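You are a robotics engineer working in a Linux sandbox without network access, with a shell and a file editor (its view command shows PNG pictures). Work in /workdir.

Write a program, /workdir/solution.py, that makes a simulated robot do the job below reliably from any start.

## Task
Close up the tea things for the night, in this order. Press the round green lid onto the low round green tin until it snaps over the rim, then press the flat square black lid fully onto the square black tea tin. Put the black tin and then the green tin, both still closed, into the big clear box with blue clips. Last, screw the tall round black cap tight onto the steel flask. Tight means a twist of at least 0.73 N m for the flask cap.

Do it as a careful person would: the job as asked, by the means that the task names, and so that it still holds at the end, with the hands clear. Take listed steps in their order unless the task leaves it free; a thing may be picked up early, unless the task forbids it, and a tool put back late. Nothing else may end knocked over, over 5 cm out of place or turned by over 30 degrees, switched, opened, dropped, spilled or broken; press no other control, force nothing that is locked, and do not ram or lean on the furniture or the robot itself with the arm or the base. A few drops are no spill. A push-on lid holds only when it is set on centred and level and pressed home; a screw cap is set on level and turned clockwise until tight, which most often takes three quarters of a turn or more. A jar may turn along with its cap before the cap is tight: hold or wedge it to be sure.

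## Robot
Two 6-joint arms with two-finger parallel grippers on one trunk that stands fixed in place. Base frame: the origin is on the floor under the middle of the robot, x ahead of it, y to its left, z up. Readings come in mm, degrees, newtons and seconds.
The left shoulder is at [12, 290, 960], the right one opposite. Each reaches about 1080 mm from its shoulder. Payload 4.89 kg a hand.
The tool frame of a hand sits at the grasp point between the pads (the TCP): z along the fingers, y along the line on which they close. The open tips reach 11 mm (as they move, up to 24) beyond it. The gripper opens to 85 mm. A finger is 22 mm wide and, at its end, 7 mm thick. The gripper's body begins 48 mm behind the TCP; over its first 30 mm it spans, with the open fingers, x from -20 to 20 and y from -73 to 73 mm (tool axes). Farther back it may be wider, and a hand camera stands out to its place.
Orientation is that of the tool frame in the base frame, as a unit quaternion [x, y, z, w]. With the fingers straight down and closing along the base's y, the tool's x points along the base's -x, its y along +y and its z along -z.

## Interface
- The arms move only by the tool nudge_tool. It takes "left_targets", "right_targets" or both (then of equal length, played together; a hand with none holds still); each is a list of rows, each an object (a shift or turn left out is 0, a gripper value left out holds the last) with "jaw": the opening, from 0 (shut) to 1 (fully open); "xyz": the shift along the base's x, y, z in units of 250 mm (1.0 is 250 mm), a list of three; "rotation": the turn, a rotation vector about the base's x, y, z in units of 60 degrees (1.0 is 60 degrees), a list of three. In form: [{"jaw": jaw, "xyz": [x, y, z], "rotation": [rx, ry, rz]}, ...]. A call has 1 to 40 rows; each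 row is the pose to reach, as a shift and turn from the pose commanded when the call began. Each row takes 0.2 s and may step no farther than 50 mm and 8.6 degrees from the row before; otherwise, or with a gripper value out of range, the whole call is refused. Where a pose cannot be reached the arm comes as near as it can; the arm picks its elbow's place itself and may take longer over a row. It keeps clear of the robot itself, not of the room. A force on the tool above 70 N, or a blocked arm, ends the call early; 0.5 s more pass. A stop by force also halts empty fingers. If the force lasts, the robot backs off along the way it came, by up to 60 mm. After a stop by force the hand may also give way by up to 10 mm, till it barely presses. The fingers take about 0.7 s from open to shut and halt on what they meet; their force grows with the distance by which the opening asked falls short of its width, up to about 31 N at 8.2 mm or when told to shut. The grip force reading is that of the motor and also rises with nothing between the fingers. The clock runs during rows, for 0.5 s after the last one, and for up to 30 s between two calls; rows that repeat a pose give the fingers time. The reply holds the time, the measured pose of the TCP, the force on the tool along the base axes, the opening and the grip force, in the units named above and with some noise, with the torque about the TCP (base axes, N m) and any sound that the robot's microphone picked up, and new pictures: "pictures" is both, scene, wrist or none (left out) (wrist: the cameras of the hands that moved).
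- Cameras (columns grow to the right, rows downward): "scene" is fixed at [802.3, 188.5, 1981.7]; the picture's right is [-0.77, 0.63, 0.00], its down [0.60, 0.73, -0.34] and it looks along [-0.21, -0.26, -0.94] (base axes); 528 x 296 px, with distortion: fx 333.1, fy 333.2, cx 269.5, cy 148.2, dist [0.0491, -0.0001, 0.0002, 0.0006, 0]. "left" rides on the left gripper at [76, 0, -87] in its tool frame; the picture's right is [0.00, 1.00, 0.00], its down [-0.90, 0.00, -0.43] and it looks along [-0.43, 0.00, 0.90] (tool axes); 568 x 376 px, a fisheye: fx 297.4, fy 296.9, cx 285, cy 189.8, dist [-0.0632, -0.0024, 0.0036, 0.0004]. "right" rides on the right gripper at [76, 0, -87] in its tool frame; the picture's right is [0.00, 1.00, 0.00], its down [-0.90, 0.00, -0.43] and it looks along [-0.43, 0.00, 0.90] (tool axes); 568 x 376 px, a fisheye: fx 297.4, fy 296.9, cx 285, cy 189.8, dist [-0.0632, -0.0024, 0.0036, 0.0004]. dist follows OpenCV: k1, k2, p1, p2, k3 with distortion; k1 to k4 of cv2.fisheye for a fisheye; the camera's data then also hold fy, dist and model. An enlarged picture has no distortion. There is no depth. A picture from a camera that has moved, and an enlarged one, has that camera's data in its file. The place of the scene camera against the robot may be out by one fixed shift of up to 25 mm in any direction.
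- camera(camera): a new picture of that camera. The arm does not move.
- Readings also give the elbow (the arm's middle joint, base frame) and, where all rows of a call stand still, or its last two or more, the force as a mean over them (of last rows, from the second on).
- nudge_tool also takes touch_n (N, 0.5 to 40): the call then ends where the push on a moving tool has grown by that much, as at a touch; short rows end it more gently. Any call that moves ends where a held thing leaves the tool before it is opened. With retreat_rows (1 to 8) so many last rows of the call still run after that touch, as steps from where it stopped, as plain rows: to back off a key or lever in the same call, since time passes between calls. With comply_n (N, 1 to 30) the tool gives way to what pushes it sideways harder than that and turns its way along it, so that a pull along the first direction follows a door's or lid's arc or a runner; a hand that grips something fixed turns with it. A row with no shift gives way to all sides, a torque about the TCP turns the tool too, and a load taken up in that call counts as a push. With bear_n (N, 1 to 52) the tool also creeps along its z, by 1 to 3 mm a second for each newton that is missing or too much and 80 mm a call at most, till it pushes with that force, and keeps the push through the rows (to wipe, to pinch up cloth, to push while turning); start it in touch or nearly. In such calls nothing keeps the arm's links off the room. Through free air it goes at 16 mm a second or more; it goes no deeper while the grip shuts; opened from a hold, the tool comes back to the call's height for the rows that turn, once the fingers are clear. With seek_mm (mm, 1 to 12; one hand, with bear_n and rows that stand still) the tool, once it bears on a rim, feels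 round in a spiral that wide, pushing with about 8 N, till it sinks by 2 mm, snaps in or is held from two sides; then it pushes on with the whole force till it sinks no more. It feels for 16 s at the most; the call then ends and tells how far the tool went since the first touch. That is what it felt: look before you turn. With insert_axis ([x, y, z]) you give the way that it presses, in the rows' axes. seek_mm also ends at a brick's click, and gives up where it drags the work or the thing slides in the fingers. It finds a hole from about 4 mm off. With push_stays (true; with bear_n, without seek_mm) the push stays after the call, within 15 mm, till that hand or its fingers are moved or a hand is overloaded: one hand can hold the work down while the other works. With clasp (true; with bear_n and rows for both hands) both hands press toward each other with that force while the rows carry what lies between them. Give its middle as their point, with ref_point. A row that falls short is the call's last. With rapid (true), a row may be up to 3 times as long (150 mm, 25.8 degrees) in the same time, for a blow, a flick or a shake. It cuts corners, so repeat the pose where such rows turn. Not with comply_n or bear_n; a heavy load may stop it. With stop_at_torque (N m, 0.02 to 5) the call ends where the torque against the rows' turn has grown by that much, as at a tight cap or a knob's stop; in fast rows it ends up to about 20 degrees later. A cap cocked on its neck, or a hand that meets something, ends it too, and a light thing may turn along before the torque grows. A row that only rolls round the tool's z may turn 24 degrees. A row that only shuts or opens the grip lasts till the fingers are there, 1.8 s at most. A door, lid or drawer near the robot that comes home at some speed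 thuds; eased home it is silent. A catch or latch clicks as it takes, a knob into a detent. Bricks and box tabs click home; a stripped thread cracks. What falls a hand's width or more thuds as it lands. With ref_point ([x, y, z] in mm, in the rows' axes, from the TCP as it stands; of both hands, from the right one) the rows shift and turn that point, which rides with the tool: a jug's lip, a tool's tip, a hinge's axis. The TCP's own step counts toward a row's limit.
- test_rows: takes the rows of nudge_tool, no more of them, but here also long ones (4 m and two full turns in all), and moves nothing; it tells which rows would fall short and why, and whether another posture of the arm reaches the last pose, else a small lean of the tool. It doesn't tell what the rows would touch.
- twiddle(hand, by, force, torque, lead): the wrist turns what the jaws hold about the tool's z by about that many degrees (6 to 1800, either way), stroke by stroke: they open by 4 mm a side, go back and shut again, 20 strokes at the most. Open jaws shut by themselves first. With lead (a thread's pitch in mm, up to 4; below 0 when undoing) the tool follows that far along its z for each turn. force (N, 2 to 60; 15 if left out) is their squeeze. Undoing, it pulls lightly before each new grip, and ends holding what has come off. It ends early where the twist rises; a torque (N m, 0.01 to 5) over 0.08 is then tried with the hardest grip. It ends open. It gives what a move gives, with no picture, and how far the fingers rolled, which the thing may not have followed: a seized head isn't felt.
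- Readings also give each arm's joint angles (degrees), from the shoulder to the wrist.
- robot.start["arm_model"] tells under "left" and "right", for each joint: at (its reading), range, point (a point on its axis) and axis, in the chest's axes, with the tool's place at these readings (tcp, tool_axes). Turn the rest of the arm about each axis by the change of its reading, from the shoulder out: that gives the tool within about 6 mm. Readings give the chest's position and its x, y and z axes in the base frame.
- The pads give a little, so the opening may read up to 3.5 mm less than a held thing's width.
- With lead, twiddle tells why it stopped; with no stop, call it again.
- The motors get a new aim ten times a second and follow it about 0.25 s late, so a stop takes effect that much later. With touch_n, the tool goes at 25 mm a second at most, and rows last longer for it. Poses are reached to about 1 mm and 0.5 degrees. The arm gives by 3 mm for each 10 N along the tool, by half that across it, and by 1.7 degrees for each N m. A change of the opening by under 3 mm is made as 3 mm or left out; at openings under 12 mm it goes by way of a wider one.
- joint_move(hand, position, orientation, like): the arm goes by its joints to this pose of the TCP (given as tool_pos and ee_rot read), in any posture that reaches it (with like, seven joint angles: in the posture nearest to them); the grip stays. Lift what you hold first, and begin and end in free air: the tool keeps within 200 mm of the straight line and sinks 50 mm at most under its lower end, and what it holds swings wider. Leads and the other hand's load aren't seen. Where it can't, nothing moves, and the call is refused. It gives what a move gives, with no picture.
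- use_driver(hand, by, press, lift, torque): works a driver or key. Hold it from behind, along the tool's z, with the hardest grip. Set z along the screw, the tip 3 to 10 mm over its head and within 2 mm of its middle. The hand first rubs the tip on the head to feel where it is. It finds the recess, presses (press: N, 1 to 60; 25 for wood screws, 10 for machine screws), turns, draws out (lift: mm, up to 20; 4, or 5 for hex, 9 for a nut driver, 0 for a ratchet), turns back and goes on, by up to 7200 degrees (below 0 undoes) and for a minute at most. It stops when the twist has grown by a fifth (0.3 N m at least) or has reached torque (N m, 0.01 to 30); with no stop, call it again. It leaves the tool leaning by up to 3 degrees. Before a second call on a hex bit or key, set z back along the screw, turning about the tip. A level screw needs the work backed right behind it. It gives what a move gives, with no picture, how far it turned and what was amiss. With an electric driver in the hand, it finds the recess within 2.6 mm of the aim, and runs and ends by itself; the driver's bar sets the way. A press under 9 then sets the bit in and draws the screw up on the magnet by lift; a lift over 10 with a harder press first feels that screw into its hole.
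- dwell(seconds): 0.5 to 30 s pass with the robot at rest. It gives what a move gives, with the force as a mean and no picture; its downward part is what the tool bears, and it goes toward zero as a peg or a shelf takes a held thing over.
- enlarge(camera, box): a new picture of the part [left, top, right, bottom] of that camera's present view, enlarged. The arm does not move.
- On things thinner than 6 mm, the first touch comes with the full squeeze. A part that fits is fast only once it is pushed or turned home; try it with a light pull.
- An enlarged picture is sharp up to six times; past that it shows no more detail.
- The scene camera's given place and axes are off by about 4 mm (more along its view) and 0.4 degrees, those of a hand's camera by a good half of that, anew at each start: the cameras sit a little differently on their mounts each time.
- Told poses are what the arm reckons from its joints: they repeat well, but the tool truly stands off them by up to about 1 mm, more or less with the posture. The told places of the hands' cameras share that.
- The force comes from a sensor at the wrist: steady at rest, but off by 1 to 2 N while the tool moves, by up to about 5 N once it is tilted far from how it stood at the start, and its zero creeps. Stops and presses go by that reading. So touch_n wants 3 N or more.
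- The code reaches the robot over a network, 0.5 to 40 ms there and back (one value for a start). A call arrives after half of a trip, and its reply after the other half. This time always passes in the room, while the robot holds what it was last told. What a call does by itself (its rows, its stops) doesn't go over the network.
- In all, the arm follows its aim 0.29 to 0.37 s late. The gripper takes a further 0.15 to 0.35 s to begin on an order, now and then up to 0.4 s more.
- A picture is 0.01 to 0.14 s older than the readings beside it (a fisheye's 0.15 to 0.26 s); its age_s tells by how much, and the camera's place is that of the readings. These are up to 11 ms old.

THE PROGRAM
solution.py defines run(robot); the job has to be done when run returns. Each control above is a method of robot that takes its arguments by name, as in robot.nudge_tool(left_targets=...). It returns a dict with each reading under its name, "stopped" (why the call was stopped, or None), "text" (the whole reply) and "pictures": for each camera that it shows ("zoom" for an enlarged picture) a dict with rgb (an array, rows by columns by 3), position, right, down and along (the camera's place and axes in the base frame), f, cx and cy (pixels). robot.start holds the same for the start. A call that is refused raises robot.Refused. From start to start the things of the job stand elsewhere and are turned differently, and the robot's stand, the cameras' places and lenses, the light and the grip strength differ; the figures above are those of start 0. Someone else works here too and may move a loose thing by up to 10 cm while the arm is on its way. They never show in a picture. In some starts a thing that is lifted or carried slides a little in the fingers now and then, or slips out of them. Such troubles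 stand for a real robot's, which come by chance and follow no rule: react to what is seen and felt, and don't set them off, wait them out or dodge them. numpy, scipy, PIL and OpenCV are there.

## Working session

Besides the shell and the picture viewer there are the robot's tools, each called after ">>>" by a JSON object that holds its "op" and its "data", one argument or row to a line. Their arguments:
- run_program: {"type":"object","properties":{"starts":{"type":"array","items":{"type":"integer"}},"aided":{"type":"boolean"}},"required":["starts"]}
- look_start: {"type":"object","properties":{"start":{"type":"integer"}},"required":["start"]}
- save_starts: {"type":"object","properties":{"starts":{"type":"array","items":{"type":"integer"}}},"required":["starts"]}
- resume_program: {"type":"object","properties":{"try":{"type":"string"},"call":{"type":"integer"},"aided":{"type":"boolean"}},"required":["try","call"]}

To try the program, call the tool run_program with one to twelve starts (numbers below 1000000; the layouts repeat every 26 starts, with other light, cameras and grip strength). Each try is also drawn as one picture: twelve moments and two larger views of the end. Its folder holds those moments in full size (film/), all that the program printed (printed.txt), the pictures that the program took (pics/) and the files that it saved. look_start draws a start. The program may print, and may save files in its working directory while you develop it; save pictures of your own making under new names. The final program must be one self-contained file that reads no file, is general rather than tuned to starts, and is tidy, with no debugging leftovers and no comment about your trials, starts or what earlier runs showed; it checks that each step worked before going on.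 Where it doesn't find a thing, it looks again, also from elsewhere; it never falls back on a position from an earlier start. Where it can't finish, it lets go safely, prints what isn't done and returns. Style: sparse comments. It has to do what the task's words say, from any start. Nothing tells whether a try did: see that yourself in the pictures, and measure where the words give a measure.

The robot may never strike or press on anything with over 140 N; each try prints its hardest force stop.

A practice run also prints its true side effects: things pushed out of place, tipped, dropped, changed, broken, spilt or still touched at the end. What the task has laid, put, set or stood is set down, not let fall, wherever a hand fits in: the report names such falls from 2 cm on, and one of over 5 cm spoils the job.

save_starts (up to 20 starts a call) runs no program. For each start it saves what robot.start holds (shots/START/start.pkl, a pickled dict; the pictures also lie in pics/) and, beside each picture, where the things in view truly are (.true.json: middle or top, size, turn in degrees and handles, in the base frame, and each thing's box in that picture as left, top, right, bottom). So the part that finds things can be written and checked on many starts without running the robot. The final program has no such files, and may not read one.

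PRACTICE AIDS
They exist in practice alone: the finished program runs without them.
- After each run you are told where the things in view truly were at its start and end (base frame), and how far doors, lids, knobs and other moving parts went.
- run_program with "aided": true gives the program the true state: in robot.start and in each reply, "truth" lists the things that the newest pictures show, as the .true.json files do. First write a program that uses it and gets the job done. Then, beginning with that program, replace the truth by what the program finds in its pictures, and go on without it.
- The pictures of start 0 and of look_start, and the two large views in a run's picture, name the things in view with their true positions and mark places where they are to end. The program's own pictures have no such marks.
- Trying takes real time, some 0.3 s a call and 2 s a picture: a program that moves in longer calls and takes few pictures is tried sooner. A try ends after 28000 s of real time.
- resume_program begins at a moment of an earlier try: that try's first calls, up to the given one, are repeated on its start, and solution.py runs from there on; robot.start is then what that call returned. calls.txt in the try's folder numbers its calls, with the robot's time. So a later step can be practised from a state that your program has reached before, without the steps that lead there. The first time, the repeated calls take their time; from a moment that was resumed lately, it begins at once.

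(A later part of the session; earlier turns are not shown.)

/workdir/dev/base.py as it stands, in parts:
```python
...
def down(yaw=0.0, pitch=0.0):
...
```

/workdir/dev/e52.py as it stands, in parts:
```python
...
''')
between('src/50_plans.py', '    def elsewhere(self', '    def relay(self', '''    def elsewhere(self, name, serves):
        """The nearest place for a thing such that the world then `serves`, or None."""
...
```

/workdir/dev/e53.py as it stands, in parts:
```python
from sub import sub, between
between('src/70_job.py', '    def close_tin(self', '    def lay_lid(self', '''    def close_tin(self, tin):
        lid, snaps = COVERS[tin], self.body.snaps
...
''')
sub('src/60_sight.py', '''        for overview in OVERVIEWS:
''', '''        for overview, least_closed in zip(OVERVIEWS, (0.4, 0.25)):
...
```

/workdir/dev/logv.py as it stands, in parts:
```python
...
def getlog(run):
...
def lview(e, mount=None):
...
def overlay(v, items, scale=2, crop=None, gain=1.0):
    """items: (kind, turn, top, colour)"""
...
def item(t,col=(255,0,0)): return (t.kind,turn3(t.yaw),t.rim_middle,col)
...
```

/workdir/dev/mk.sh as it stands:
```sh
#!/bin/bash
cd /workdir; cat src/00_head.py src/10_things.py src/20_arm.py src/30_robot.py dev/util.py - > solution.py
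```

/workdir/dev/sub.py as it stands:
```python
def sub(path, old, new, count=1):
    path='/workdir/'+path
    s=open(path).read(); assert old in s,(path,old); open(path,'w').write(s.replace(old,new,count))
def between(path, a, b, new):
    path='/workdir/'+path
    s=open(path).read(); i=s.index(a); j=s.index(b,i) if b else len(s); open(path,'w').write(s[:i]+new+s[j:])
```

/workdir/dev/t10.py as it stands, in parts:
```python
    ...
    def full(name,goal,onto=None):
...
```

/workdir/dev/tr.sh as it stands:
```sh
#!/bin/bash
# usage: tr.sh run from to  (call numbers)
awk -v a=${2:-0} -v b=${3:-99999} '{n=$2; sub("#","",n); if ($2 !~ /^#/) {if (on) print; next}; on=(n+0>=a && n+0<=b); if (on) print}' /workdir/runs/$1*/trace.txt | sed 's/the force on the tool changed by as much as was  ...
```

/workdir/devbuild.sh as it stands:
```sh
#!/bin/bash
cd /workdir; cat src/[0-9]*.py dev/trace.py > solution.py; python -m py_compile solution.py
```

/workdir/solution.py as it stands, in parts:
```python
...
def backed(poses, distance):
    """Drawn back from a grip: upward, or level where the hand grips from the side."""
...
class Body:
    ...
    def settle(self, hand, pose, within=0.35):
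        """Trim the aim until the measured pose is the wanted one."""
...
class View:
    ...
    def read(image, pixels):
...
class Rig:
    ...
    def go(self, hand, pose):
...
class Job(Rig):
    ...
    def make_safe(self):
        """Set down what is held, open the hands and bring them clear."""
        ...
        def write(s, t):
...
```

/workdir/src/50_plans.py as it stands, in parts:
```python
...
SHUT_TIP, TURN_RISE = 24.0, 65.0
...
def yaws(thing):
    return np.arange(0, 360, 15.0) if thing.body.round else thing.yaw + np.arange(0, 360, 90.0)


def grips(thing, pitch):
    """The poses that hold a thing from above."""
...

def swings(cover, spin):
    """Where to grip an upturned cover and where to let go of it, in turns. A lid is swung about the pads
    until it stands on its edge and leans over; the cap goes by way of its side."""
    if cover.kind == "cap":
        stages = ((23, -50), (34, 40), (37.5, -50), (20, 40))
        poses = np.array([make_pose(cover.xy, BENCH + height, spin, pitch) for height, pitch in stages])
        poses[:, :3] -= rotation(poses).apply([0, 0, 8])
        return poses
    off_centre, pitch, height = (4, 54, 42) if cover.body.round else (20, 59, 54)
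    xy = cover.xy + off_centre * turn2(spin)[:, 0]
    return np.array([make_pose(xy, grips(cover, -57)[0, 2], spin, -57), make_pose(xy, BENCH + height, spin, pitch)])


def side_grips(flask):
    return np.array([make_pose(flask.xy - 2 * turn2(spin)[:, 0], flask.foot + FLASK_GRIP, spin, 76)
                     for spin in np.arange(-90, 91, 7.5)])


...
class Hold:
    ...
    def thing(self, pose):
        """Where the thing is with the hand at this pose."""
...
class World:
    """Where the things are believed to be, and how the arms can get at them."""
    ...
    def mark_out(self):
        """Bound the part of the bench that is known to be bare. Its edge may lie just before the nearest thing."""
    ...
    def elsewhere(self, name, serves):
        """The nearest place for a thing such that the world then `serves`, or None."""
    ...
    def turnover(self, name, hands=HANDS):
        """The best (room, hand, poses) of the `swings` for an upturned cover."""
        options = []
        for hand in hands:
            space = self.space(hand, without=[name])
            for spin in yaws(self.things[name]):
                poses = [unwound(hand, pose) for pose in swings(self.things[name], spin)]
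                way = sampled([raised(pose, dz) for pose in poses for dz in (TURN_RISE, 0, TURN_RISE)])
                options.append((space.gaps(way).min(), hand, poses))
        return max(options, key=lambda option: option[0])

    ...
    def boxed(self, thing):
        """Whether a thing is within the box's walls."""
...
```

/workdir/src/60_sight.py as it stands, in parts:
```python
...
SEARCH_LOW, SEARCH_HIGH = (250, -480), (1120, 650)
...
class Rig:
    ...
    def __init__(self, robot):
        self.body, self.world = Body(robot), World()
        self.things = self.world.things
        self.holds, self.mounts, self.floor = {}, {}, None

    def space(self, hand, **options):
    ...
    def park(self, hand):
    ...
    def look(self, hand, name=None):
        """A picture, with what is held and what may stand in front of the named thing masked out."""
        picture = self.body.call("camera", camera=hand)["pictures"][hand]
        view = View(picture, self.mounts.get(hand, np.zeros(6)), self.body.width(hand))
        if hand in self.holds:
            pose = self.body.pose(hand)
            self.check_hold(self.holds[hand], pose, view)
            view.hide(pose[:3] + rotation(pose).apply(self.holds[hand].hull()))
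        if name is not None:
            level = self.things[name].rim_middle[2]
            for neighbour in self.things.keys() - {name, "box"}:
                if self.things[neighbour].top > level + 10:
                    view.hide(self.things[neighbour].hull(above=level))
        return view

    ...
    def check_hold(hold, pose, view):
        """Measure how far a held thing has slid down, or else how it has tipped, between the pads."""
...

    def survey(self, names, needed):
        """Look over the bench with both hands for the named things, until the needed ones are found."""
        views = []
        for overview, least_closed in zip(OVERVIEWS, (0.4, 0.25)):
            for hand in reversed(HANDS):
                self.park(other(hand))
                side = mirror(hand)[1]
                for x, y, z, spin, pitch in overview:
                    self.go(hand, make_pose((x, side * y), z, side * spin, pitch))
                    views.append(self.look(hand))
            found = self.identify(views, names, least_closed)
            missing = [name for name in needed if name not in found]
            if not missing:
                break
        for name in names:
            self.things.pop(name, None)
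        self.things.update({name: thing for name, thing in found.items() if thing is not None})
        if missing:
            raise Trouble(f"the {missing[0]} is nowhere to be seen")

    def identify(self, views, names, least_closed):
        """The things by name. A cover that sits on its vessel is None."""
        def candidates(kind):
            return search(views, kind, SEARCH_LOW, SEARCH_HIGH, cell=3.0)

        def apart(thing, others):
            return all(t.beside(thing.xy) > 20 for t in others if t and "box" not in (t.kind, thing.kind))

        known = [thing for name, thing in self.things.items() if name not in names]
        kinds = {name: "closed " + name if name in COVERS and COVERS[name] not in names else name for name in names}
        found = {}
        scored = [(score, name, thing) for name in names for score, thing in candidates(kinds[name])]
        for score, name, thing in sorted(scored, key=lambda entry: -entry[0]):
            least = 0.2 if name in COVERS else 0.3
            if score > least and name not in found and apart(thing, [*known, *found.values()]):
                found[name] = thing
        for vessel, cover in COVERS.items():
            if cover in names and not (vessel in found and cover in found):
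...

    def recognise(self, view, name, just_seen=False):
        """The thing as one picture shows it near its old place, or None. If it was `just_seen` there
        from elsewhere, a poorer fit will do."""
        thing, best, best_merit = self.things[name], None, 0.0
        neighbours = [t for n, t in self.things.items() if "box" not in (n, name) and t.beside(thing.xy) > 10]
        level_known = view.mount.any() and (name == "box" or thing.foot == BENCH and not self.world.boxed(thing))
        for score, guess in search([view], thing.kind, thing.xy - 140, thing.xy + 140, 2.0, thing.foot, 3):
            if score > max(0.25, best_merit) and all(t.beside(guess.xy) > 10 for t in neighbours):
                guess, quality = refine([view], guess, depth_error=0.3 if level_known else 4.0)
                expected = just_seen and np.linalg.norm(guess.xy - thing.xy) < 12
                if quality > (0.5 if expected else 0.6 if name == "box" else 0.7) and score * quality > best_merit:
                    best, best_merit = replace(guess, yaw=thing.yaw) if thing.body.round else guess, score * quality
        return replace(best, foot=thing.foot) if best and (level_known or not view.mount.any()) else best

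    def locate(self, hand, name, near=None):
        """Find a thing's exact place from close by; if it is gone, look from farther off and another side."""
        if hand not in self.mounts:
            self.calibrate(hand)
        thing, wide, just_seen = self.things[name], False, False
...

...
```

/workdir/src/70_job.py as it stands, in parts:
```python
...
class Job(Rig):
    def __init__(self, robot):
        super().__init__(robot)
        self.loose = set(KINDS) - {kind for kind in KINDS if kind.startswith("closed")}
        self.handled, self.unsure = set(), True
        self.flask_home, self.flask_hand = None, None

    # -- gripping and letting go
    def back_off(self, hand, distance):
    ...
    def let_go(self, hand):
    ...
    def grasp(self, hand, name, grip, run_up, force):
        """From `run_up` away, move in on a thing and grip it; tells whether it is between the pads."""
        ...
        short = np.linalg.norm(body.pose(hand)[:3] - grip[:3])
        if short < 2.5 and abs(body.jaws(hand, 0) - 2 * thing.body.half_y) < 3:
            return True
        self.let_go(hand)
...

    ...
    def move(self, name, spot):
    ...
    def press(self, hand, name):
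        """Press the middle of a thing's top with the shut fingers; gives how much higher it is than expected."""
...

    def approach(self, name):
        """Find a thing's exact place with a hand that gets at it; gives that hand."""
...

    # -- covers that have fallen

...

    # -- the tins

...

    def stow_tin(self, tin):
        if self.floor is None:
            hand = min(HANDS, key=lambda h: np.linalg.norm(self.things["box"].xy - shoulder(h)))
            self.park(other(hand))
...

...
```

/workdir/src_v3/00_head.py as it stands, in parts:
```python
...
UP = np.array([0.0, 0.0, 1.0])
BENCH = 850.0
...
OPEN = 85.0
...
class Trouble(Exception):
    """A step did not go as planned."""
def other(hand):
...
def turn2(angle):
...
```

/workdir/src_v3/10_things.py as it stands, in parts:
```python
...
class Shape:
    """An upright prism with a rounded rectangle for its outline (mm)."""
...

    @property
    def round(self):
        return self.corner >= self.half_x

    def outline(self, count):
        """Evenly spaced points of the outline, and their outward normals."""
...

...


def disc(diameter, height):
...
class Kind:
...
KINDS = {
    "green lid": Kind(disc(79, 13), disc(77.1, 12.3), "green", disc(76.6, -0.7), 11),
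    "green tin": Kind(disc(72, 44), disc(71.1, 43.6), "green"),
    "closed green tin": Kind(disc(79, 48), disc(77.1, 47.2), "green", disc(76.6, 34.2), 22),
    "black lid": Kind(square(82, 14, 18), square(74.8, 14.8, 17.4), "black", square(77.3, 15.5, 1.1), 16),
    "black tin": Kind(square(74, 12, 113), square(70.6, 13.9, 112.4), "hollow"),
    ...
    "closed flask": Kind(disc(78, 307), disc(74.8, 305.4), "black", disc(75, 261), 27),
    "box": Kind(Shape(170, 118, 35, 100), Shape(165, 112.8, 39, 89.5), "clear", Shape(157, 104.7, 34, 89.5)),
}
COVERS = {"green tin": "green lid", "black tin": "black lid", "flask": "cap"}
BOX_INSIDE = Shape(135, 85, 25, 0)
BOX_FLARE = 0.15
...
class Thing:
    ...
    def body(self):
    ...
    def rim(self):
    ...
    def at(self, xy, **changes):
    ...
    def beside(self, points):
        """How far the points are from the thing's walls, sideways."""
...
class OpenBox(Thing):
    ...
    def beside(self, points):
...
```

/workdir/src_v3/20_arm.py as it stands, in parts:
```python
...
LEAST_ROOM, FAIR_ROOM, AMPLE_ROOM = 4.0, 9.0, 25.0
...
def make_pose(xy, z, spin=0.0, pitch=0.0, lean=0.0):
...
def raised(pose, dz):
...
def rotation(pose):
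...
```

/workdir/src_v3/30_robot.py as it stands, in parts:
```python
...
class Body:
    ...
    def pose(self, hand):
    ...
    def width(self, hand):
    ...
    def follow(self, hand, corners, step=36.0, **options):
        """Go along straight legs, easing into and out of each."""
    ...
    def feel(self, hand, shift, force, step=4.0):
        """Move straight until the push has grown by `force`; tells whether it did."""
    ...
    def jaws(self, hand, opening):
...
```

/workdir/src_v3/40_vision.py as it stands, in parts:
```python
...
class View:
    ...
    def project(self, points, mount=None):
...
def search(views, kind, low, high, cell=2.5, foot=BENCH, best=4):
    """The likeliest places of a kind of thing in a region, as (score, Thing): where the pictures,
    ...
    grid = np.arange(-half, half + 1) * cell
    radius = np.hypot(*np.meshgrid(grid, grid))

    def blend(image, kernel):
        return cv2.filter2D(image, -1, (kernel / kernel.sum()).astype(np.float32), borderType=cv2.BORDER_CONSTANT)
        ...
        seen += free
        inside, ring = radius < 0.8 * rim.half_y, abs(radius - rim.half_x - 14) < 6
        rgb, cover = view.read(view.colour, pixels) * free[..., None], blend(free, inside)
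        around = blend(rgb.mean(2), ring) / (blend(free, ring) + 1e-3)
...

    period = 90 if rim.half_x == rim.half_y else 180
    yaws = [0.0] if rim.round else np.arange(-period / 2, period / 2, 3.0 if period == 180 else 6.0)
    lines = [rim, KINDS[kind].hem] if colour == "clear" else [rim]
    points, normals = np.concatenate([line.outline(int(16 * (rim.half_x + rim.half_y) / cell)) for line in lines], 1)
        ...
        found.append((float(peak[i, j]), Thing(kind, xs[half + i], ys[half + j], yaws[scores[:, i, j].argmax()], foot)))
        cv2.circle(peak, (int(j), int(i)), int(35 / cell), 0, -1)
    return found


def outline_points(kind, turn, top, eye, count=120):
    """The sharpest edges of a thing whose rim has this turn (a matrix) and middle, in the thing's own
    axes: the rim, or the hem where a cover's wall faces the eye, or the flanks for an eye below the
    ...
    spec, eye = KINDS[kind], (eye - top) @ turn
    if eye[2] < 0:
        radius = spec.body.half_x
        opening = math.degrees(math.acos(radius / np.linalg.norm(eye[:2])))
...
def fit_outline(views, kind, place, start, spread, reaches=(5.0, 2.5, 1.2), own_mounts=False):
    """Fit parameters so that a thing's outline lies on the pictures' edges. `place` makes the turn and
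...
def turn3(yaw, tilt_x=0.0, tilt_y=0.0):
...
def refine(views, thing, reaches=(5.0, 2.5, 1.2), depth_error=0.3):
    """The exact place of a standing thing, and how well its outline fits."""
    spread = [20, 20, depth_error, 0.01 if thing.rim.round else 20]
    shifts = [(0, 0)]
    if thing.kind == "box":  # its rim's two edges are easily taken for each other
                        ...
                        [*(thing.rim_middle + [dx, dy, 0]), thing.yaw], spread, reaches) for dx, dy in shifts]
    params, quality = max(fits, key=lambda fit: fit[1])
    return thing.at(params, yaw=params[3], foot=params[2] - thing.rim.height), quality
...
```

View /workdir/pics/a.png

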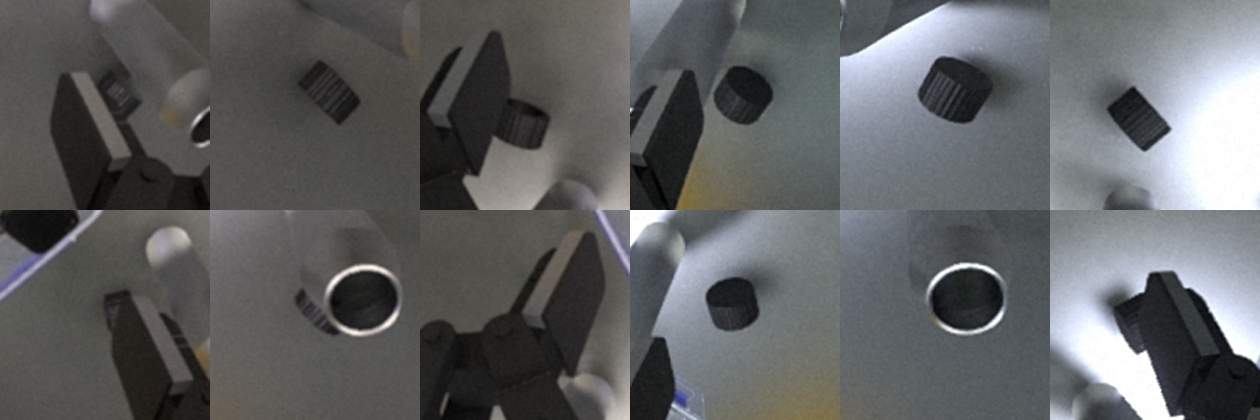

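```bash
cd /workdir; rm -rf src_v3; cp -r src src_v3; cd dev; python - <<'E'
from sub import *
sub('src/10_things.py','''    def outline(self, count):''','''    @property
    def period(self):
        return 90.0 if self.half_x == self.half_y else 180.0

    def outline(self, count):''')
sub('src/10_things.py','''    "box": Kind(''','''    "lying cap": Kind(Shape(23, 37.5, 2, 75), Shape(25, 37.5, 6, 37.5), "black", None, 42),
    "lying green tin": Kind(Shape(24, 39.5, 2, 78), Shape(26, 37.5, 6, 38), "green", None, 42),
    "upturned green tin": Kind(disc(72, 48), disc(71.1, 47.5), "green", None, 22),
    "lying black tin": Kind(Shape(58, 37, 2, 80), Shape(59, 38, 6, 39), "hollow", None, 35),
    "box": Kind(''')
sub('src/10_things.py','''BOX_INSIDE =''','''UPRIGHT = {"lying cap": "cap", "lying green tin": "closed green tin", "upturned green tin": "closed green tin",
           "lying black tin": "closed black tin"}
BOX_INSIDE =''')
sub('src/40_vision.py','''        inside, ring = radius < 0.8 * rim.half_y, abs(radius - rim.half_x - 14) < 6
''','')
sub('src/40_vision.py','''    radius = np.hypot(*np.meshgrid(grid, grid))
''','''    radius = np.hypot(*np.meshgrid(grid, grid))
    inside, ring = radius < 0.8 * min(rim.half_x, rim.half_y), abs(radius - max(rim.half_x, rim.half_y) - 14) < 6
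''')
sub('src/40_vision.py','''    period = 90 if rim.half_x == rim.half_y else 180
    yaws = [0.0] if rim.round else np.arange(-period / 2, period / 2, 3.0 if period == 180 else 6.0)
''','''    yaws = [0.0] if rim.round else np.arange(-rim.period / 2, rim.period / 2, 3.0 if kind == "box" else 6.0)
''')
sub('src/40_vision.py','''def outline_points(kind,''','''def lying_outline(kind, eye, count):
    """The outline that a thing on its side, its top toward +x, casts from an eye onto the level of its axis."""
    spec, canvas = KINDS[UPRIGHT[kind]], np.zeros((900, 900), np.uint8)
    wall = KINDS[UPRIGHT[kind].removeprefix("closed ")].rim
    for part in ([(wall, 0), (wall, wall.height)], [(spec.hem, spec.hem.height), (spec.rim, spec.rim.height)]):
        points = np.concatenate([np.c_[np.full(60, at - spec.body.height / 2), ring.outline(60)[0]] for ring, at in part])
        cast = eye[:2] + (points - eye)[:, :2] * eye[2] / (eye[2] - points[:, 2:])
        cv2.fillConvexPoly(canvas, cv2.convexHull(np.int32(3 * cast + 450.5)), 1)
    loop = cv2.findContours(canvas, cv2.RETR_EXTERNAL, cv2.CHAIN_APPROX_NONE)[0][0][:, 0]
    points = np.c_[(loop[np.arange(count) * len(loop) // count] - 450) / 3, np.zeros(count)]
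    tangents = np.roll(points, 1, 0) - np.roll(points, -1, 0)
    tangents /= np.linalg.norm(tangents, axis=1, keepdims=True)
    return points, np.cross(tangents, UP), tangents


def outline_points(kind,''')
sub('src/40_vision.py','''    if eye[2] < 0:
        radius''','''    if kind.startswith("lying"):
        return lying_outline(kind, eye, count)
    if eye[2] < 0:
        radius''')
between('src/40_vision.py','    shifts = [(0, 0)]','    params, quality = max(fits','''    starts = [(0, 0, 0), (0, 0, 180)] if thing.kind.startswith("lying") else [(0, 0, 0)]
    if thing.kind == "box":  # its rim's two edges are easily taken for each other
        starts, reaches = product((-7, 0, 7), (-7, 0, 7), [0]), (3.5, 2.0, 1.2)
    fits = [fit_outline(views, thing.kind, lambda p: (turn3(p[3]), p[:3]),
                        [*(thing.rim_middle + [dx, dy, 0]), thing.yaw + turn], spread, reaches)
            for dx, dy, turn in starts]
''')
E
python --version; rm -f ../pics/a.png; python - <<'E'
from logv import *
L=getlog('033_start127')
for a,b in ((37,43),(37,49),(49,55),(49,61)):
    V=[lview(e) for e in L[a:b]]
    for k in ('cap','lying cap'):
        t0=time.time(); c=search(V,k,SEARCH_LOW,SEARCH_HIGH,cell=3.0)
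        print(a,b,k,[(round(s,2),round(t.x),round(t.y),round(t.yaw),round(refine(V,t)[1],2)) for s,t in c],round(time.time()-t0,1))
t=search(V,'lying cap',SEARCH_LOW,SEARCH_HIGH,cell=3.0)[0][1]
t,q=refine(V,t); print(t,q)
print([round(refine([v],t)[1],2) for v in V])
ims=[overlay(v,[item(t)],scale=3,crop=105,gain=1.5) for v in V[:6]]
from PIL import Image
Image.fromarray(np.concatenate(ims,1)).save('/workdir/pics/a.png')
p,n,tt=outline_points('lying cap',np.eye(3),np.zeros(3),np.array([20,10,160.]),12); print((p*n).sum(1))
E
```

```text
Python 3.13.15
37 43 cap [(0.28, 745, 81, 0, np.float64(0.39)), (0.16, 676, -210, 0, np.float64(0.36)), (0.12, 376, 411, 0, np.float64(0.16)), (0.1, 385, -306, 0, np.float64(0.14))] 0.9
37 43 lying cap [(0.35, 739, 84, -36, np.float64(0.91)), (0.23, 394, -321, 0, np.float64(0.21)), (0.2, 391, -141, 0, np.float64(0.33)), (0.19, 391, -189, 0, np.float64(0.28))] 1.8
37 49 cap [(0.25, 745, 87, 0, np.float64(0.34)), (0.11, 385, -258, 0, np.float64(0.22)), (0.11, 661, -210, 0, np.float64(0.31)), (0.09, 742, 120, 0, np.float64(0.25))] 1.7
37 49 lying cap [(0.26, 739, 84, -36, np.float64(0.82)), (0.19, 397, -264, 0, np.float64(0.16)), (0.15, 691, -222, -90, np.float64(0.28)), (0.13, 394, -384, 0, np.float64(0.17))] 3.0
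49 55 cap [(0.27, 745, 81, 0, np.float64(0.39)), (0.18, 673, -219, 0, np.float64(0.2)), (0.11, 373, 411, 0, np.float64(0.16)), (0.1, 382, -306, 0, np.float64(0.16))] 0.9
49 55 lying cap [(0.38, 739, 84, -36, np.float64(0.89)), (0.25, 394, -306, 0, np.float64(0.17)), (0.22, 391, -156, 0, np.float64(0.32)), (0.2, 391, -114, 0, np.float64(0.28))] 1.9
49 61 cap [(0.25, 745, 84, 0, np.float64(0.31)), (0.12, 670, -219, 0, np.float64(0.29)), (0.11, 385, -258, 0, np.float64(0.21)), (0.1, 742, 117, 0, np.float64(0.23))] 1.7
49 61 lying cap [(0.28, 739, 84, -36, np.float64(0.81)), (0.17, 394, -264, -6, np.float64(0.19)), (0.14, 691, -222, -90, np.float64(0.3)), (0.13, 391, -387, -6, np.float64(0.19))] 3.0
Thing(kind='lying cap', x=737.7620280921245, y=84.9117567385086, yaw=np.float64(145.00717540624098), foot=np.float64(849.9807827158567)) 0.8059424326833797
[np.float64(0.74), np.float64(0.99), np.float64(1.0), np.float64(1.0), np.float64(0.99), np.float64(1.0), np.float64(0.68), np.float64(0.59), np.float64(0.0), np.float64(1.0), np.float64(0.42), np.float64(1.0)]
[47.14 38.89 36.01 39.51 43.66 38.   41.96 22.26 21.67 25.05 41.73 39.29]
```

View /workdir/pics/a.png

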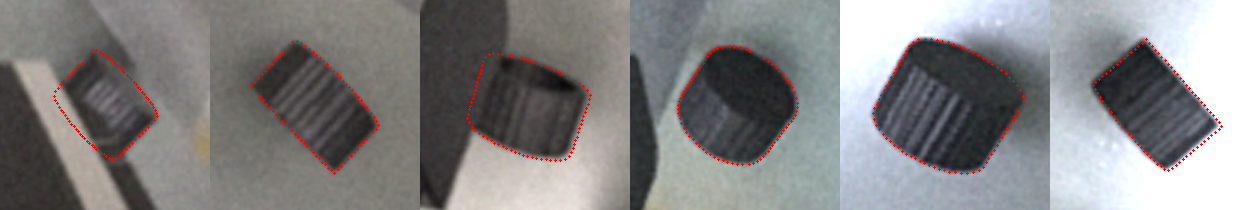

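```bash
cd /workdir/dev; python - <<'E'
from sub import *
sub('src/40_vision.py','''        cv2.circle(peak, (int(j), int(i)), int(35 / cell), 0, -1)
    return found
''','''        cv2.circle(peak, (int(j), int(i)), int(35 / cell), 0, -1)
    if kind in UPRIGHT:  # a flat rim is only a rough guide to a fallen thing
        fits = [refine(views, thing, (9.0, 5.0, 2.5, 1.2)) for _, thing in found]
        return [(quality / 2, thing) for thing, quality in fits]
    return found
''')
sub('src/40_vision.py','''        points = np.concatenate([np.c_[np.full(60, at - spec.body.height / 2), ring.outline(60)[0]] for ring, at in part])
''','''        points = np.array([(at - spec.body.height / 2, y, z) for ring, at in part for y, z in ring.outline(60)[0]])
''')
sub('src/40_vision.py','"""The exact place of a standing thing,','"""The exact place of a thing at rest,')
sub('src/50_plans.py','''    return np.arange(0, 360, 15.0) if thing.body.round else thing.yaw + np.arange(0, 360, 90.0)
''','''    return np.arange(0, 360, 15.0) if thing.body.round else thing.yaw + np.arange(0, 360, thing.body.period)


def postures(kind):
    """This kind, and the others that the same thing may show as after a fall."""
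    upright = UPRIGHT.get(kind, kind)
    return [kind] + [k for k in (upright, *UPRIGHT) if k != kind and UPRIGHT.get(k, k) == upright]
''')
between('src/50_plans.py','def swings(','def side_grips','''def swings(thing, spin):
    """Where to grip a fallen thing and where to let go of it, in turns, to swing it upright about the pads.
    A lid is stood on its edge so that it leans over; another upturned thing goes by way of its side."""
    if thing.kind.endswith("lid"):
        off_centre, pitch, height = (4, 54, 42) if thing.body.round else (20, 59, 54)
        xy = thing.xy + off_centre * turn2(spin)[:, 0]
        return np.array([make_pose(xy, grips(thing, -57)[0, 2], spin, -57), make_pose(xy, BENCH + height, spin, pitch)])
    length, radius = KINDS[UPRIGHT.get(thing.kind, thing.kind)].body.height, thing.body.half_y
    pivot, to_top = max(length / 2, length - 25), turn2(thing.yaw)[:, 0]
    heights = [length - pivot, radius - 3, radius, pivot - 3] if thing.body.round else [radius, pivot - 3]
    pitches = [-50, 40] if thing.body.round or to_top @ turn2(spin)[:, 0] > 0 else [40, -50]
    xy = thing.xy + (pivot - length / 2) * to_top
    poses = np.array([make_pose(xy, BENCH + height, spin, pitch) for height, pitch in zip(heights, 2 * pitches)])
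    poses[:, :3] -= rotation(poses).apply([0, 0, 8])
    return poses


''')
sub('src/50_plans.py','of the `swings` for an upturned cover.','of the `swings` for a fallen thing.')
sub('src/60_sight.py','''        self.holds, self.mounts, self.floor = {}, {}, None
''','''        self.holds, self.mounts, self.floor, self.handled = {}, {}, None, set()
''')
sub('src/70_job.py','''        self.handled, self.unsure = set(), True
        self.flask_home, self.flask_hand = None, None
''','''        self.flask_home, self.flask_hand, self.unsure = None, None, True
''')
sub('src/60_sight.py','''    def survey(self''','''    def possible(self, name, kind):
        return postures(kind) if name in self.handled else [kind]

    def survey(self''')
sub('src/60_sight.py','''        scored = [(score, name, thing) for name in names for score, thing in candidates(kinds[name])]
''','''        scored = [(score, name, thing) for name in names for kind in self.possible(name, kinds[name])
                  for score, thing in candidates(kind)]
''')
between('src/60_sight.py','    def recognise(','    def locate(','''    def recognise(self, view, name, just_seen=False):
        """The thing as one picture shows it near its old place, or None. If it was `just_seen` there
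        from elsewhere, a poorer fit will do."""
        thing, best, best_merit = self.things[name], None, 0.0
        neighbours = [t for n, t in self.things.items() if "box" not in (n, name) and t.beside(thing.xy) > 10]
        level_known = view.mount.any() and (name == "box" or thing.foot == BENCH and not self.world.boxed(thing))
        for kind in self.possible(name, thing.kind):
            for score, guess in search([view], kind, thing.xy - 140, thing.xy + 140, 2.0, thing.foot, 3):
                if score > max(0.25, best_merit) and all(t.beside(guess.xy) > 10 for t in neighbours):
                    guess, quality = refine([view], guess, depth_error=0.3 if level_known else 4.0)
                    expected = just_seen and np.linalg.norm(guess.xy - thing.xy) < 12
                    if quality > (0.5 if expected else 0.6 if name == "box" else 0.7) and score * quality > best_merit:
                        best, best_merit = replace(guess, yaw=thing.yaw) if guess.body.round else guess, score * quality
            if best:
                return replace(best, foot=thing.foot) if level_known or not view.mount.any() else best
        return None

''')
sub('src/60_sight.py','''            self.check_hold(self.holds[hand], pose, view)
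''','''            if self.holds[hand].origin.kind not in UPRIGHT:
                self.check_hold(self.holds[hand], pose, view)
''')
sub('src/60_sight.py','''        for name in names:
            self.things.pop(name, None)
        self.things.update({name: thing for name, thing in found.items() if thing is not None})
''','''        for name in names:
            self.things.pop(name, None)
        self.things.update({name: replace(thing, foot=BENCH) for name, thing in found.items() if thing is not None})
''')
between('src/70_job.py','    # -- covers that have fallen','    # -- the tins','''    # -- things that have fallen

    def fallen(self, name):
        """Whether a thing that has been handled lies on its side, or upside down. The fingertips sink
        into an upturned cover."""
        if name not in self.handled or name not in self.things:
            return False
        hand = self.approach(name)
        return self.things[name].kind in UPRIGHT or name not in COVERS and self.press(hand, name) < -6

    def right_way_up(self, name):
        for _ in range(4):
            if not self.fallen(name):
                return
            self.turn_over(name)
        raise Trouble(f"the {name} does not come to stand upright")

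    def turn_over(self, name):
        if self.world.turnover(name)[0] < LEAST_ROOM:
            self.move(name, self.world.elsewhere(name, lambda world: world.turnover(name)[0] > LEAST_ROOM + 1))
        body, hand = self.body, self.world.turnover(name)[1]
        self.park(other(hand))
        self.locate(hand, name)
        room, _, poses = self.world.turnover(name, [hand])
        if room < LEAST_ROOM - 2 or not self.grasp(hand, name, poses[0], TURN_RISE, 4):
            raise Trouble(f"the {name} can't be turned over")
        for grip, rest in zip(poses[::2], poses[1::2]):
            if body.width(hand) > OPEN - 2:
                body.follow(hand, [grip], 24)
                body.jaws(hand, 0)
            body.follow(hand, [raised(grip, 55), raised(rest, 25)], 14)
            body.feel(hand, -25 * UP, 3, 2.0)
            self.let_go(hand)
        thing = self.things[name]
        self.things[name] = thing.at(body.pose(hand), kind=UPRIGHT.get(thing.kind, thing.kind))
        self.back_off(hand, TURN_RISE)

''')
sub('src/70_job.py','''    def stow_tin(self, tin):
''','''    def stow_tin(self, tin):
        self.right_way_up(tin)
''')
sub('src/70_job.py','''        if short < 2.5 and abs(body.jaws(hand, 0) - 2 * thing.body.half_y) < 3:
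''','''        if short < 2.5 and abs(body.jaws(hand, 0) - 2 * thing.body.half_y) < (9 if thing.kind in UPRIGHT else 3):
''')
E
cat > feas.py <<'E'
from load import *
L={k:Thing(**v) for k,v in pickle.load(open('/workdir/dev/layouts.pkl','rb'))[int(sys.argv[1])].items()}
W=World(); W.things.update(L); W.mark_out()
for k in ('green lid','black lid','green tin','black tin','cap'): del W.things[k]
print(W.things)
for kind in ('lying cap','lying black tin'):
  for x in (450,600,750,900):
    print(kind,x,end=': ')
    for y in (-40,100,250,400):
        s=''
        for yaw in range(0,360,30):
            W.things['t']=Thing(kind,x,y,yaw); r=W.turnover('t'); s+=r[1][0] if r[0]>=LEAST_ROOM else '.'
        print(s,end='  ')
    print()
E
python feas.py 23
```

```text
{'box': Thing(kind='box', x=np.float64(748.0), y=np.float64(-252.0), yaw=np.float64(0.0), foot=850.0), 'flask': Thing(kind='flask', x=np.float64(967.0), y=np.float64(-96.0), yaw=0.0, foot=850.0)}
lying cap 450: lllllrllllll  llllllllllll  .lllr..lllr.  ..lll...lll.  
lying cap 600: ll....ll....  lllllllllllr  llllllllllll  llllllllllll  
lying cap 750: ............  .lll...lllr.  .lllll.llll.  .l.lll.l.lll  
lying cap 900: ............  ............  ............  ............  
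lying black tin 450: lllllrlllll.  llllllllllll  llll...lllll  ..lll...lll.  
lying black tin 600: rll.rrll....  lllllrrlllll  llllllllllll  llllllllllll  
lying black tin 750: ..l.r.......  ..ll...lll..  .lllll.llll.  ....ll.lllll  
lying black tin 900: ............  ............  ............  ............  
```

```bash
cd /workdir; sed -i 's/"hollow", None, 35)/"hollow", None, 28)/' src/10_things.py; cat > dev/h_topple.py <<'E'

# harness: topple the closed tins and the cap before they are handled
_swings, _MODE = swings, {}
def swings(thing, spin):
    if not _MODE: return _swings(thing, spin)
    if thing.kind == 'closed black tin':
        poses = np.array([make_pose(thing.xy, BENCH + h, spin, p) for h, p in ((91, -50), (38, 40))])
        poses[:, :3] -= rotation(poses).apply([0, 0, 8]); return poses
    poses = _swings(thing, spin)
    if thing.kind == 'closed green tin': poses[0, 2] -= 2
    return poses[:_MODE['n']]
_perform, _COUNT = Job.perform, [0]
def _topple_first(self, step, *a):
    _COUNT[0] += 1
    if _COUNT[0] == 3:
        both = int(self.things['black tin'].x / 10) % 2
        for name, n in (('green tin', 2 + 2 * both), ('cap', 2), ('black tin', 2)):
            _MODE['n'] = n
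            KINDS[self.things[name].kind + '_'] = None; del KINDS[self.things[name].kind + '_']
            was = self.things[name].kind
            UPRIGHT[was] = was
            try: self.turn_over(name); print('harness: toppled', name, n)
            except Trouble as t: print('harness:', t); self.make_safe()
            del UPRIGHT[was]
            self.handled.add(name)
        _MODE.clear(); self.unsure = True
    return _perform(self, step, *a)
Job.perform = _topple_first
E
python - <<'E'
s=open('/workdir/dev/h_topple.py').read()
s=s.replace("            KINDS[self.things[name].kind + '_'] = None; del KINDS[self.things[name].kind + '_']\n","").replace("            was = self.things[name].kind\n            UPRIGHT[was] = was\n","").replace("            del UPRIGHT[was]\n","")
s+='''_grasp = Job.grasp
def _loose_grasp(self, hand, name, grip, run_up, force):
    if not (_MODE and grip[4] < -45): return _grasp(self, hand, name, grip, run_up, force)
    start = backed(grip, run_up); self.go(hand, start); self.body.settle(hand, start); self.body.feel(hand, (grip - start)[:3], force)
    return self.body.jaws(hand, 0) > 65
Job.grasp = _loose_grasp
'''
open('/workdir/dev/h_topple.py','w').write(s)
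E
./devbuild.sh; cat dev/h_topple.py >> solution.py; python -m py_compile solution.py; cd dev; OMP_NUM_THREADS=1 python mock.py 0 4 | cut -c1-150
```

```text
0 ok  greenlid:l0 blacklid:l0 blacktin:r24 greentin:r0 flask:l288 cap:r0 flask:l288 22.5m 8s 
1 ok  greenlid:l0 blacklid:l0 blacktin:l24 greentin:r0 flask:l223 cap:r0 flask:l223 23.7m 8s 
2 ok  greenlid:l0 blacklid:l0 blacktin:l24 greentin:r0 flask:l377 cap:r0 flask:l377 23.9m 6s 
3 ok  greenlid:l0 blacklid:l0 blacktin:l24 greentin:r0 flask:l374 cap:r0 flask:l374 24.4m 9s 
```

>>> {"op": "run_program", "data": {
  "starts": [1,4,9,21],
  "aided": true
}}

```text
start 1: the program ran to its end; ended at 374 s after 110 calls; force stops 0; side effects: none; picture: runs/034_start1/film.png
truly, at the start (base frame, mm): matcha tin middle [516.0, 189.0, 872.0], turned -163.0 degrees; tea tin middle [773.0, 457.0, 906.0], turned -29.0 degrees; clip box middle [696.0, -300.0, 900.0], turned -90.0 degrees; steel flask middle [837.0, 8.0, 990.0], turned 176.0 degrees; lid middle [550.0, 320.0, 859.0], turned -90.0 degrees; matcha tin lid middle [500.0, 10.0, 856.0], turned -90.0 degrees
truly, at the end (base frame, mm): matcha tin middle [516.0, 189.0, 872.0], turned -163.0 degrees; tea tin middle [773.0, 457.0, 906.0], turned -29.0 degrees; clip box middle [696.0, -300.0, 900.0], turned -90.0 degrees; steel flask middle [837.0, 8.0, 990.0], turned 176.0 degrees
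truly, parts that move: left box clip turns from 0 (shut) to 198 (open) degrees: 196.7 at the start, 196.7 to 196.7 on the way, 196.7 at the end; right box clip turns from 0 (shut) to 198 (open) degrees: 196.7 at the start, 196.7 to 196.7 on the way, 196.7 at the end
[102s #36] Trouble: the lying black tin is nowhere to be seen.
[223s #72] Trouble: the lying black tin is nowhere to be seen.
[346s #108] Trouble: the lying black tin is nowhere to be seen.
[374s #110] Not done: closing the green tin, closing the black tin, putting the black tin into the box, putting the green tin into the box, screwing the cap onto the flask.
[374s #110] cpu 111s pictures 36

start 4: the program ran to its end; ended at 371 s after 110 calls; force stops 0; side effects: none; picture: runs/034_start4/film.png
truly, at the start (base frame, mm): matcha tin middle [568.0, 69.0, 872.0], turned 169.0 degrees; tea tin middle [785.0, 203.0, 906.0], turned 172.0 degrees; clip box middle [596.0, -300.0, 900.0], turned -90.0 degrees; steel flask middle [916.0, -68.0, 990.0], turned 98.0 degrees; left box clip middle [600.0, -187.0, 922.0], turned to 196.7 degrees (shut 0.0, open 198.0); flask cap middle [550.0, -70.0, 873.0], turned -90.0 degrees; matcha tin lid middle [400.0, 10.0, 856.0], turned -90.0 degrees; lid middle [450.0, 320.0, 859.0], turned -90.0 degrees; china spoon middle [528.0, -336.0, 859.0], turned 178.0 degrees; right box clip middle [600.0, -414.0, 922.0], turned to 196.7 degrees (shut 0.0, open 198.0); paper-wrapped straw middle [622.0, -299.0, 857.0], turned 0.0 degrees
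truly, at the end (base frame, mm): matcha tin middle [568.0, 69.0, 872.0], turned 169.0 degrees; tea tin middle [785.0, 203.0, 906.0], turned 172.0 degrees; clip box middle [596.0, -300.0, 900.0], turned -90.0 degrees; steel flask middle [916.0, -68.0, 990.0], turned 98.0 degrees; whisk tube lid middle [450.0, 850.0, 949.0], turned -90.0 degrees
truly, parts that move: left box clip turns from 0 (shut) to 198 (open) degrees: 196.7 at the start, 196.7 to 196.7 on the way, 196.7 at the end; right box clip turns from 0 (shut) to 198 (open) degrees: 196.7 at the start, 196.7 to 196.7 on the way, 196.7 at the end
[100s #36] Trouble: the lying black tin is nowhere to be seen.
[222s #72] Trouble: the lying black tin is nowhere to be seen.
[343s #108] Trouble: the lying black tin is nowhere to be seen.
[371s #110] Not done: closing the green tin, closing the black tin, putting the black tin into the box, putting the green tin into the box, screwing the cap onto the flask.
[371s #110] cpu 111s pictures 36

start 9: the program ran to its end; ended at 370 s after 110 calls; force stops 0; side effects: none; picture: runs/034_start9/film.png
truly, at the start (base frame, mm): matcha tin middle [590.0, 214.0, 872.0], turned 123.0 degrees; tea tin middle [857.0, 186.0, 906.0], turned -143.0 degrees; clip box middle [596.0, -300.0, 900.0], turned -90.0 degrees; steel flask middle [885.0, 27.0, 990.0], turned -24.0 degrees; lid middle [450.0, 320.0, 859.0], turned -90.0 degrees; matcha tin lid middle [400.0, 10.0, 856.0], turned -90.0 degrees
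truly, at the end (base frame, mm): matcha tin middle [590.0, 214.0, 872.0], turned 123.0 degrees; tea tin middle [857.0, 186.0, 906.0], turned -143.0 degrees; clip box middle [596.0, -300.0, 900.0], turned -90.0 degrees; steel flask middle [885.0, 27.0, 990.0], turned -24.0 degrees; whisk tube lid middle [450.0, 850.0, 949.0], turned -90.0 degrees
truly, parts that move: left box clip turns from 0 (shut) to 198 (open) degrees: 196.7 at the start, 196.7 to 196.7 on the way, 196.7 at the end; right box clip turns from 0 (shut) to 198 (open) degrees: 196.7 at the start, 196.7 to 196.7 on the way, 196.7 at the end
[100s #36] Trouble: the lying black tin is nowhere to be seen.
[221s #72] Trouble: the lying black tin is nowhere to be seen.
[342s #108] Trouble: the lying black tin is nowhere to be seen.
[370s #110] Not done: closing the green tin, closing the black tin, putting the black tin into the box, putting the green tin into the box, screwing the cap onto the flask.
[370s #110] cpu 111s pictures 36

start 21: the program ran to its end; ended at 375 s after 110 calls; force stops 0; side effects: none; picture: runs/034_start21/film.png
truly, at the start (base frame, mm): matcha tin middle [480.0, 284.0, 872.0], turned -83.0 degrees; tea tin middle [795.0, 416.0, 906.0], turned -176.0 degrees; clip box middle [746.0, -300.0, 900.0], turned -90.0 degrees; steel flask middle [934.0, 182.0, 990.0], turned 24.0 degrees
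truly, at the end (base frame, mm): matcha tin middle [480.0, 284.0, 872.0], turned -83.0 degrees; tea tin middle [795.0, 416.0, 906.0], turned -176.0 degrees; clip box middle [746.0, -300.0, 900.0], turned -90.0 degrees; steel flask middle [934.0, 182.0, 990.0], turned 24.0 degrees
truly, parts that move: left box clip turns from 0 (shut) to 198 (open) degrees: 196.7 at the start, 196.7 to 196.7 on the way, 196.7 at the end; right box clip turns from 0 (shut) to 198 (open) degrees: 196.7 at the start, 196.7 to 196.7 on the way, 196.7 at the end
[104s #36] Trouble: the lying black tin is nowhere to be seen.
[224s #72] Trouble: the lying black tin is nowhere to be seen.
[346s #108] Trouble: the lying black tin is nowhere to be seen.
[375s #110] Not done: closing the green tin, closing the black tin, putting the black tin into the box, putting the green tin into the box, screwing the cap onto the flask.
[375s #110] cpu 111s pictures 36
```

```bash
cd /workdir/dev; python - <<'E'
from sub import *
sub('src/70_job.py','''set(KINDS) - {kind for kind in KINDS if kind.startswith("closed")}''','''{*COVERS, *COVERS.values(), "box"}''')
E
cd ..; ./devbuild.sh; cat dev/h_topple.py >> solution.py; python -m py_compile solution.py
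```

```text
(no output)
```

>>> {"op": "run_program", "data": {
  "starts": [1,4,21],
  "aided": true
}}

```text
start 1: the program ran to its end; ended at 687 s after 251 calls; force stops 0; side effects: none; picture: runs/035_start1/film.png
truly, at the start (base frame, mm): matcha tin middle [516.0, 189.0, 872.0], turned -163.0 degrees; tea tin middle [773.0, 457.0, 906.0], turned -29.0 degrees; clip box middle [696.0, -300.0, 900.0], turned -90.0 degrees; steel flask middle [837.0, 8.0, 990.0], turned 176.0 degrees; lid middle [550.0, 320.0, 859.0], turned -90.0 degrees; matcha tin lid middle [500.0, 10.0, 856.0], turned -90.0 degrees
truly, at the end (base frame, mm): matcha tin middle [519.0, 188.0, 876.0], turned -18.0 degrees; tea tin middle [745.0, 473.0, 889.0], turned -23.0 degrees; clip box middle [696.0, -300.0, 900.0], turned -90.0 degrees; steel flask middle [837.0, 8.0, 990.0], turned 176.0 degrees
truly, parts that move: left box clip turns from 0 (shut) to 198 (open) degrees: 196.7 at the start, 196.7 to 196.7 on the way, 196.7 at the end; right box clip turns from 0 (shut) to 198 (open) degrees: 196.7 at the start, 196.7 to 196.7 on the way, 196.7 at the end; middle bench drawer slides from 0 (shut) to 340 (open) mm: 0 at the start, 0 to 0 on the way, 0 at the end; left bench drawer slides from 0 (shut) to 340 (open) mm: 0 at the start, 0 to 0 on the way, 0 at the end
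[213s #93] harness: toppled green tin 4
[268s #114] harness: toppled cap 2
[310s #129] harness: toppled black tin 2
[440s #170] Trouble: the black tin is not where it was seen.
[559s #210] Trouble: the black tin is not where it was seen.
[680s #250] Trouble: the black tin is not where it was seen.
[687s #251] Not done: putting the black tin into the box, putting the green tin into the box, screwing the cap onto the flask.
[687s #251] cpu 96s pictures 67

start 4: the program ran to its end; ended at 378 s after 156 calls; force stops 0; side effects: none; picture: runs/035_start4/film.png
truly, at the start (base frame, mm): matcha tin middle [568.0, 69.0, 872.0], turned 169.0 degrees; tea tin middle [785.0, 203.0, 906.0], turned 172.0 degrees; clip box middle [596.0, -300.0, 900.0], turned -90.0 degrees; steel flask middle [916.0, -68.0, 990.0], turned 98.0 degrees; left box clip middle [600.0, -187.0, 922.0], turned to 196.7 degrees (shut 0.0, open 198.0); flask cap middle [550.0, -70.0, 873.0], turned -90.0 degrees; matcha tin lid middle [400.0, 10.0, 856.0], turned -90.0 degrees; lid middle [450.0, 320.0, 859.0], turned -90.0 degrees; china spoon middle [528.0, -336.0, 859.0], turned 178.0 degrees; right box clip middle [600.0, -414.0, 922.0], turned to 196.7 degrees (shut 0.0, open 198.0); paper-wrapped straw middle [622.0, -299.0, 857.0], turned 0.0 degrees
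truly, at the end (base frame, mm): matcha tin middle [571.0, 70.0, 887.0], turned 114.0 degrees; tea tin middle [736.0, 88.0, 889.0], turned 173.0 degrees; clip box middle [596.0, -300.0, 900.0], turned -90.0 degrees; steel flask middle [916.0, -68.0, 990.0], turned 98.0 degrees; whisk tube lid middle [450.0, 850.0, 949.0], turned -90.0 degrees
truly, parts that move: left box clip turns from 0 (shut) to 198 (open) degrees: 196.7 at the start, 196.7 to 196.7 on the way, 196.7 at the end; right box clip turns from 0 (shut) to 198 (open) degrees: 196.7 at the start, 196.7 to 196.7 on the way, 196.7 at the end
[219s #100] harness: toppled green tin 2
[257s #111] harness: toppled cap 2
[316s #137] harness: toppled black tin 2
[378s #156] Trouble: the right arm has no clear way.
[378s #156] Trouble: the right arm has no clear way.
[378s #156] Trouble: the right arm has no clear way.
[378s #156] Not done: putting the black tin into the box, putting the green tin into the box, screwing the cap onto the flask.
[378s #156] cpu 38s pictures 33

start 21: the program ran to its end; ended at 546 s after 212 calls; force stops 0; side effects: none; picture: runs/035_start21/film.png
truly, at the start (base frame, mm): matcha tin middle [480.0, 284.0, 872.0], turned -83.0 degrees; tea tin middle [795.0, 416.0, 906.0], turned -176.0 degrees; clip box middle [746.0, -300.0, 900.0], turned -90.0 degrees; steel flask middle [934.0, 182.0, 990.0], turned 24.0 degrees
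truly, at the end (base frame, mm): matcha tin middle [484.0, 284.0, 876.0], turned -60.0 degrees; tea tin middle [781.0, 307.0, 889.0], turned -177.0 degrees; clip box middle [746.0, -300.0, 900.0], turned -90.0 degrees; steel flask middle [934.0, 182.0, 990.0], turned 24.0 degrees
truly, parts that move: left box clip turns from 0 (shut) to 198 (open) degrees: 196.7 at the start, 196.7 to 196.7 on the way, 196.7 at the end; right box clip turns from 0 (shut) to 198 (open) degrees: 196.7 at the start, 196.7 to 196.7 on the way, 196.7 at the end; middle bench drawer slides from 0 (shut) to 340 (open) mm: 0 at the start, 0 to 0 on the way, 0 at the end; left bench drawer slides from 0 (shut) to 340 (open) mm: 0 at the start, 0 to 0 on the way, 0 at the end
[221s #100] harness: toppled green tin 4
[278s #120] harness: toppled cap 2
[339s #145] harness: toppled black tin 2
[404s #167] Trouble: the black tin is not where it was seen.
[472s #189] Trouble: the black tin is not where it was seen.
[540s #211] Trouble: the black tin is not where it was seen.
[546s #212] Not done: putting the black tin into the box, putting the green tin into the box, screwing the cap onto the flask.
[546s #212] cpu 49s pictures 51
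```

```bash
cd /workdir; for r in 1:129 4:137 21:145; do W=230 dev/tr.sh 035_start${r%:*}/ ${r#*:} $((${r#*:}+41)) 2>/dev/null | grep -E "identify|recognise|Trouble|pic.. left at \[[0-9.]*, [0-9.]*, (9|10|11)" | head -8; echo; done; grep -E "identify|recognise|Trouble" runs/035_start1/trace.txt | tail -12 | cut -c1-260; cd dev; rm -f ../pics/a.png; python - <<'E'
from logv import *
ims=[]
for r,xy in (('035_start1/',(745,473)),('035_start4/',(736,88)),('035_start21/',(781,307))):
    L=pickle.load(open('/workdir/runs/'+r+'log.pkl','rb')); row=[]
    for e in L[::-1]:
        v=lview(e); P=np.array([*xy,889.]); p=v.project(P)
        if 70<p[0]<500 and 50<p[1]<300 and v.free[int(p[1]),int(p[0])] and len(row)<6:
            s=int(297*95/np.linalg.norm(P-v.position))
            im=np.pad(v.camera['rgb'],((300,300),(300,300),(0,0))); x,y=np.int32(p)+300
            row.append(cv2.resize(im[y-s:y+s,x-s:x+s],(200,200),interpolation=cv2.INTER_CUBIC))
    ims.append(np.concatenate(row+[0*row[0]]*(6-len(row)),1))
from PIL import Image
Image.fromarray(np.concatenate(ims,0)).save('/workdir/pics/a.png')
E
```

```text
 440.0 #170         recognise View black tin False -> None
Trouble: the black tin is not where it was seen.
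 482.4 #187   identify (View,View,View,View,View,View) (black tin,box,cap,flask,green tin) 0.40 -> {flask(835.0,6.0,y0.0,f850.0), box(700.0,-303.0,y0.0,f850.0), closed green tin(520.0,186.0,y0.0,f850.0), cap(652.0,-69.0,y0.0,f850.0)}
 533.0 #205   identify [..] (black tin,box,cap,flask,green tin) 0.25 -> {flask(835.0,6.0,y0.0,f850.0), box(700.0,-303.0,y0.0,f850.0), closed green tin(520.0,186.0,y0.0,f850.0), cap(652.0,-69.0,y0.0,f850.0), lying black tin(744.8,-254.3,y-1.3,f850.0)}
 556.2 #208         recognise View black tin False -> None
 558.8 #210         recognise View black tin False -> None
Trouble: the black tin is not where it was seen.
 601.6 #227   identify (View,View,View,View,View,View) (black tin,box,cap,flask,green tin) 0.40 -> {flask(835.0,6.0,y0.0,f850.0), box(700.0,-303.0,y0.0,f850.0), closed green tin(517.0,186.0,y0.0,f850.0), lying cap(650.3,-71.3,y164.7,f849.8)}
 653.5 #245   identify [..] (black tin,box,cap,flask,green tin) 0.25 -> {flask(835.0,6.0,y0.0,f850.0), box(700.0,-303.0,y0.0,f850.0), closed green tin(520.0,186.0,y0.0,f850.0), cap(652.0,-69.0,y0.0,f850.0), lying black tin(739.7,-254.3,y182.1,f850.0)}
 677.9 #248         recognise View black tin False -> None
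 680.5 #250         recognise View black tin False -> None
Trouble: the black tin is not where it was seen.
```

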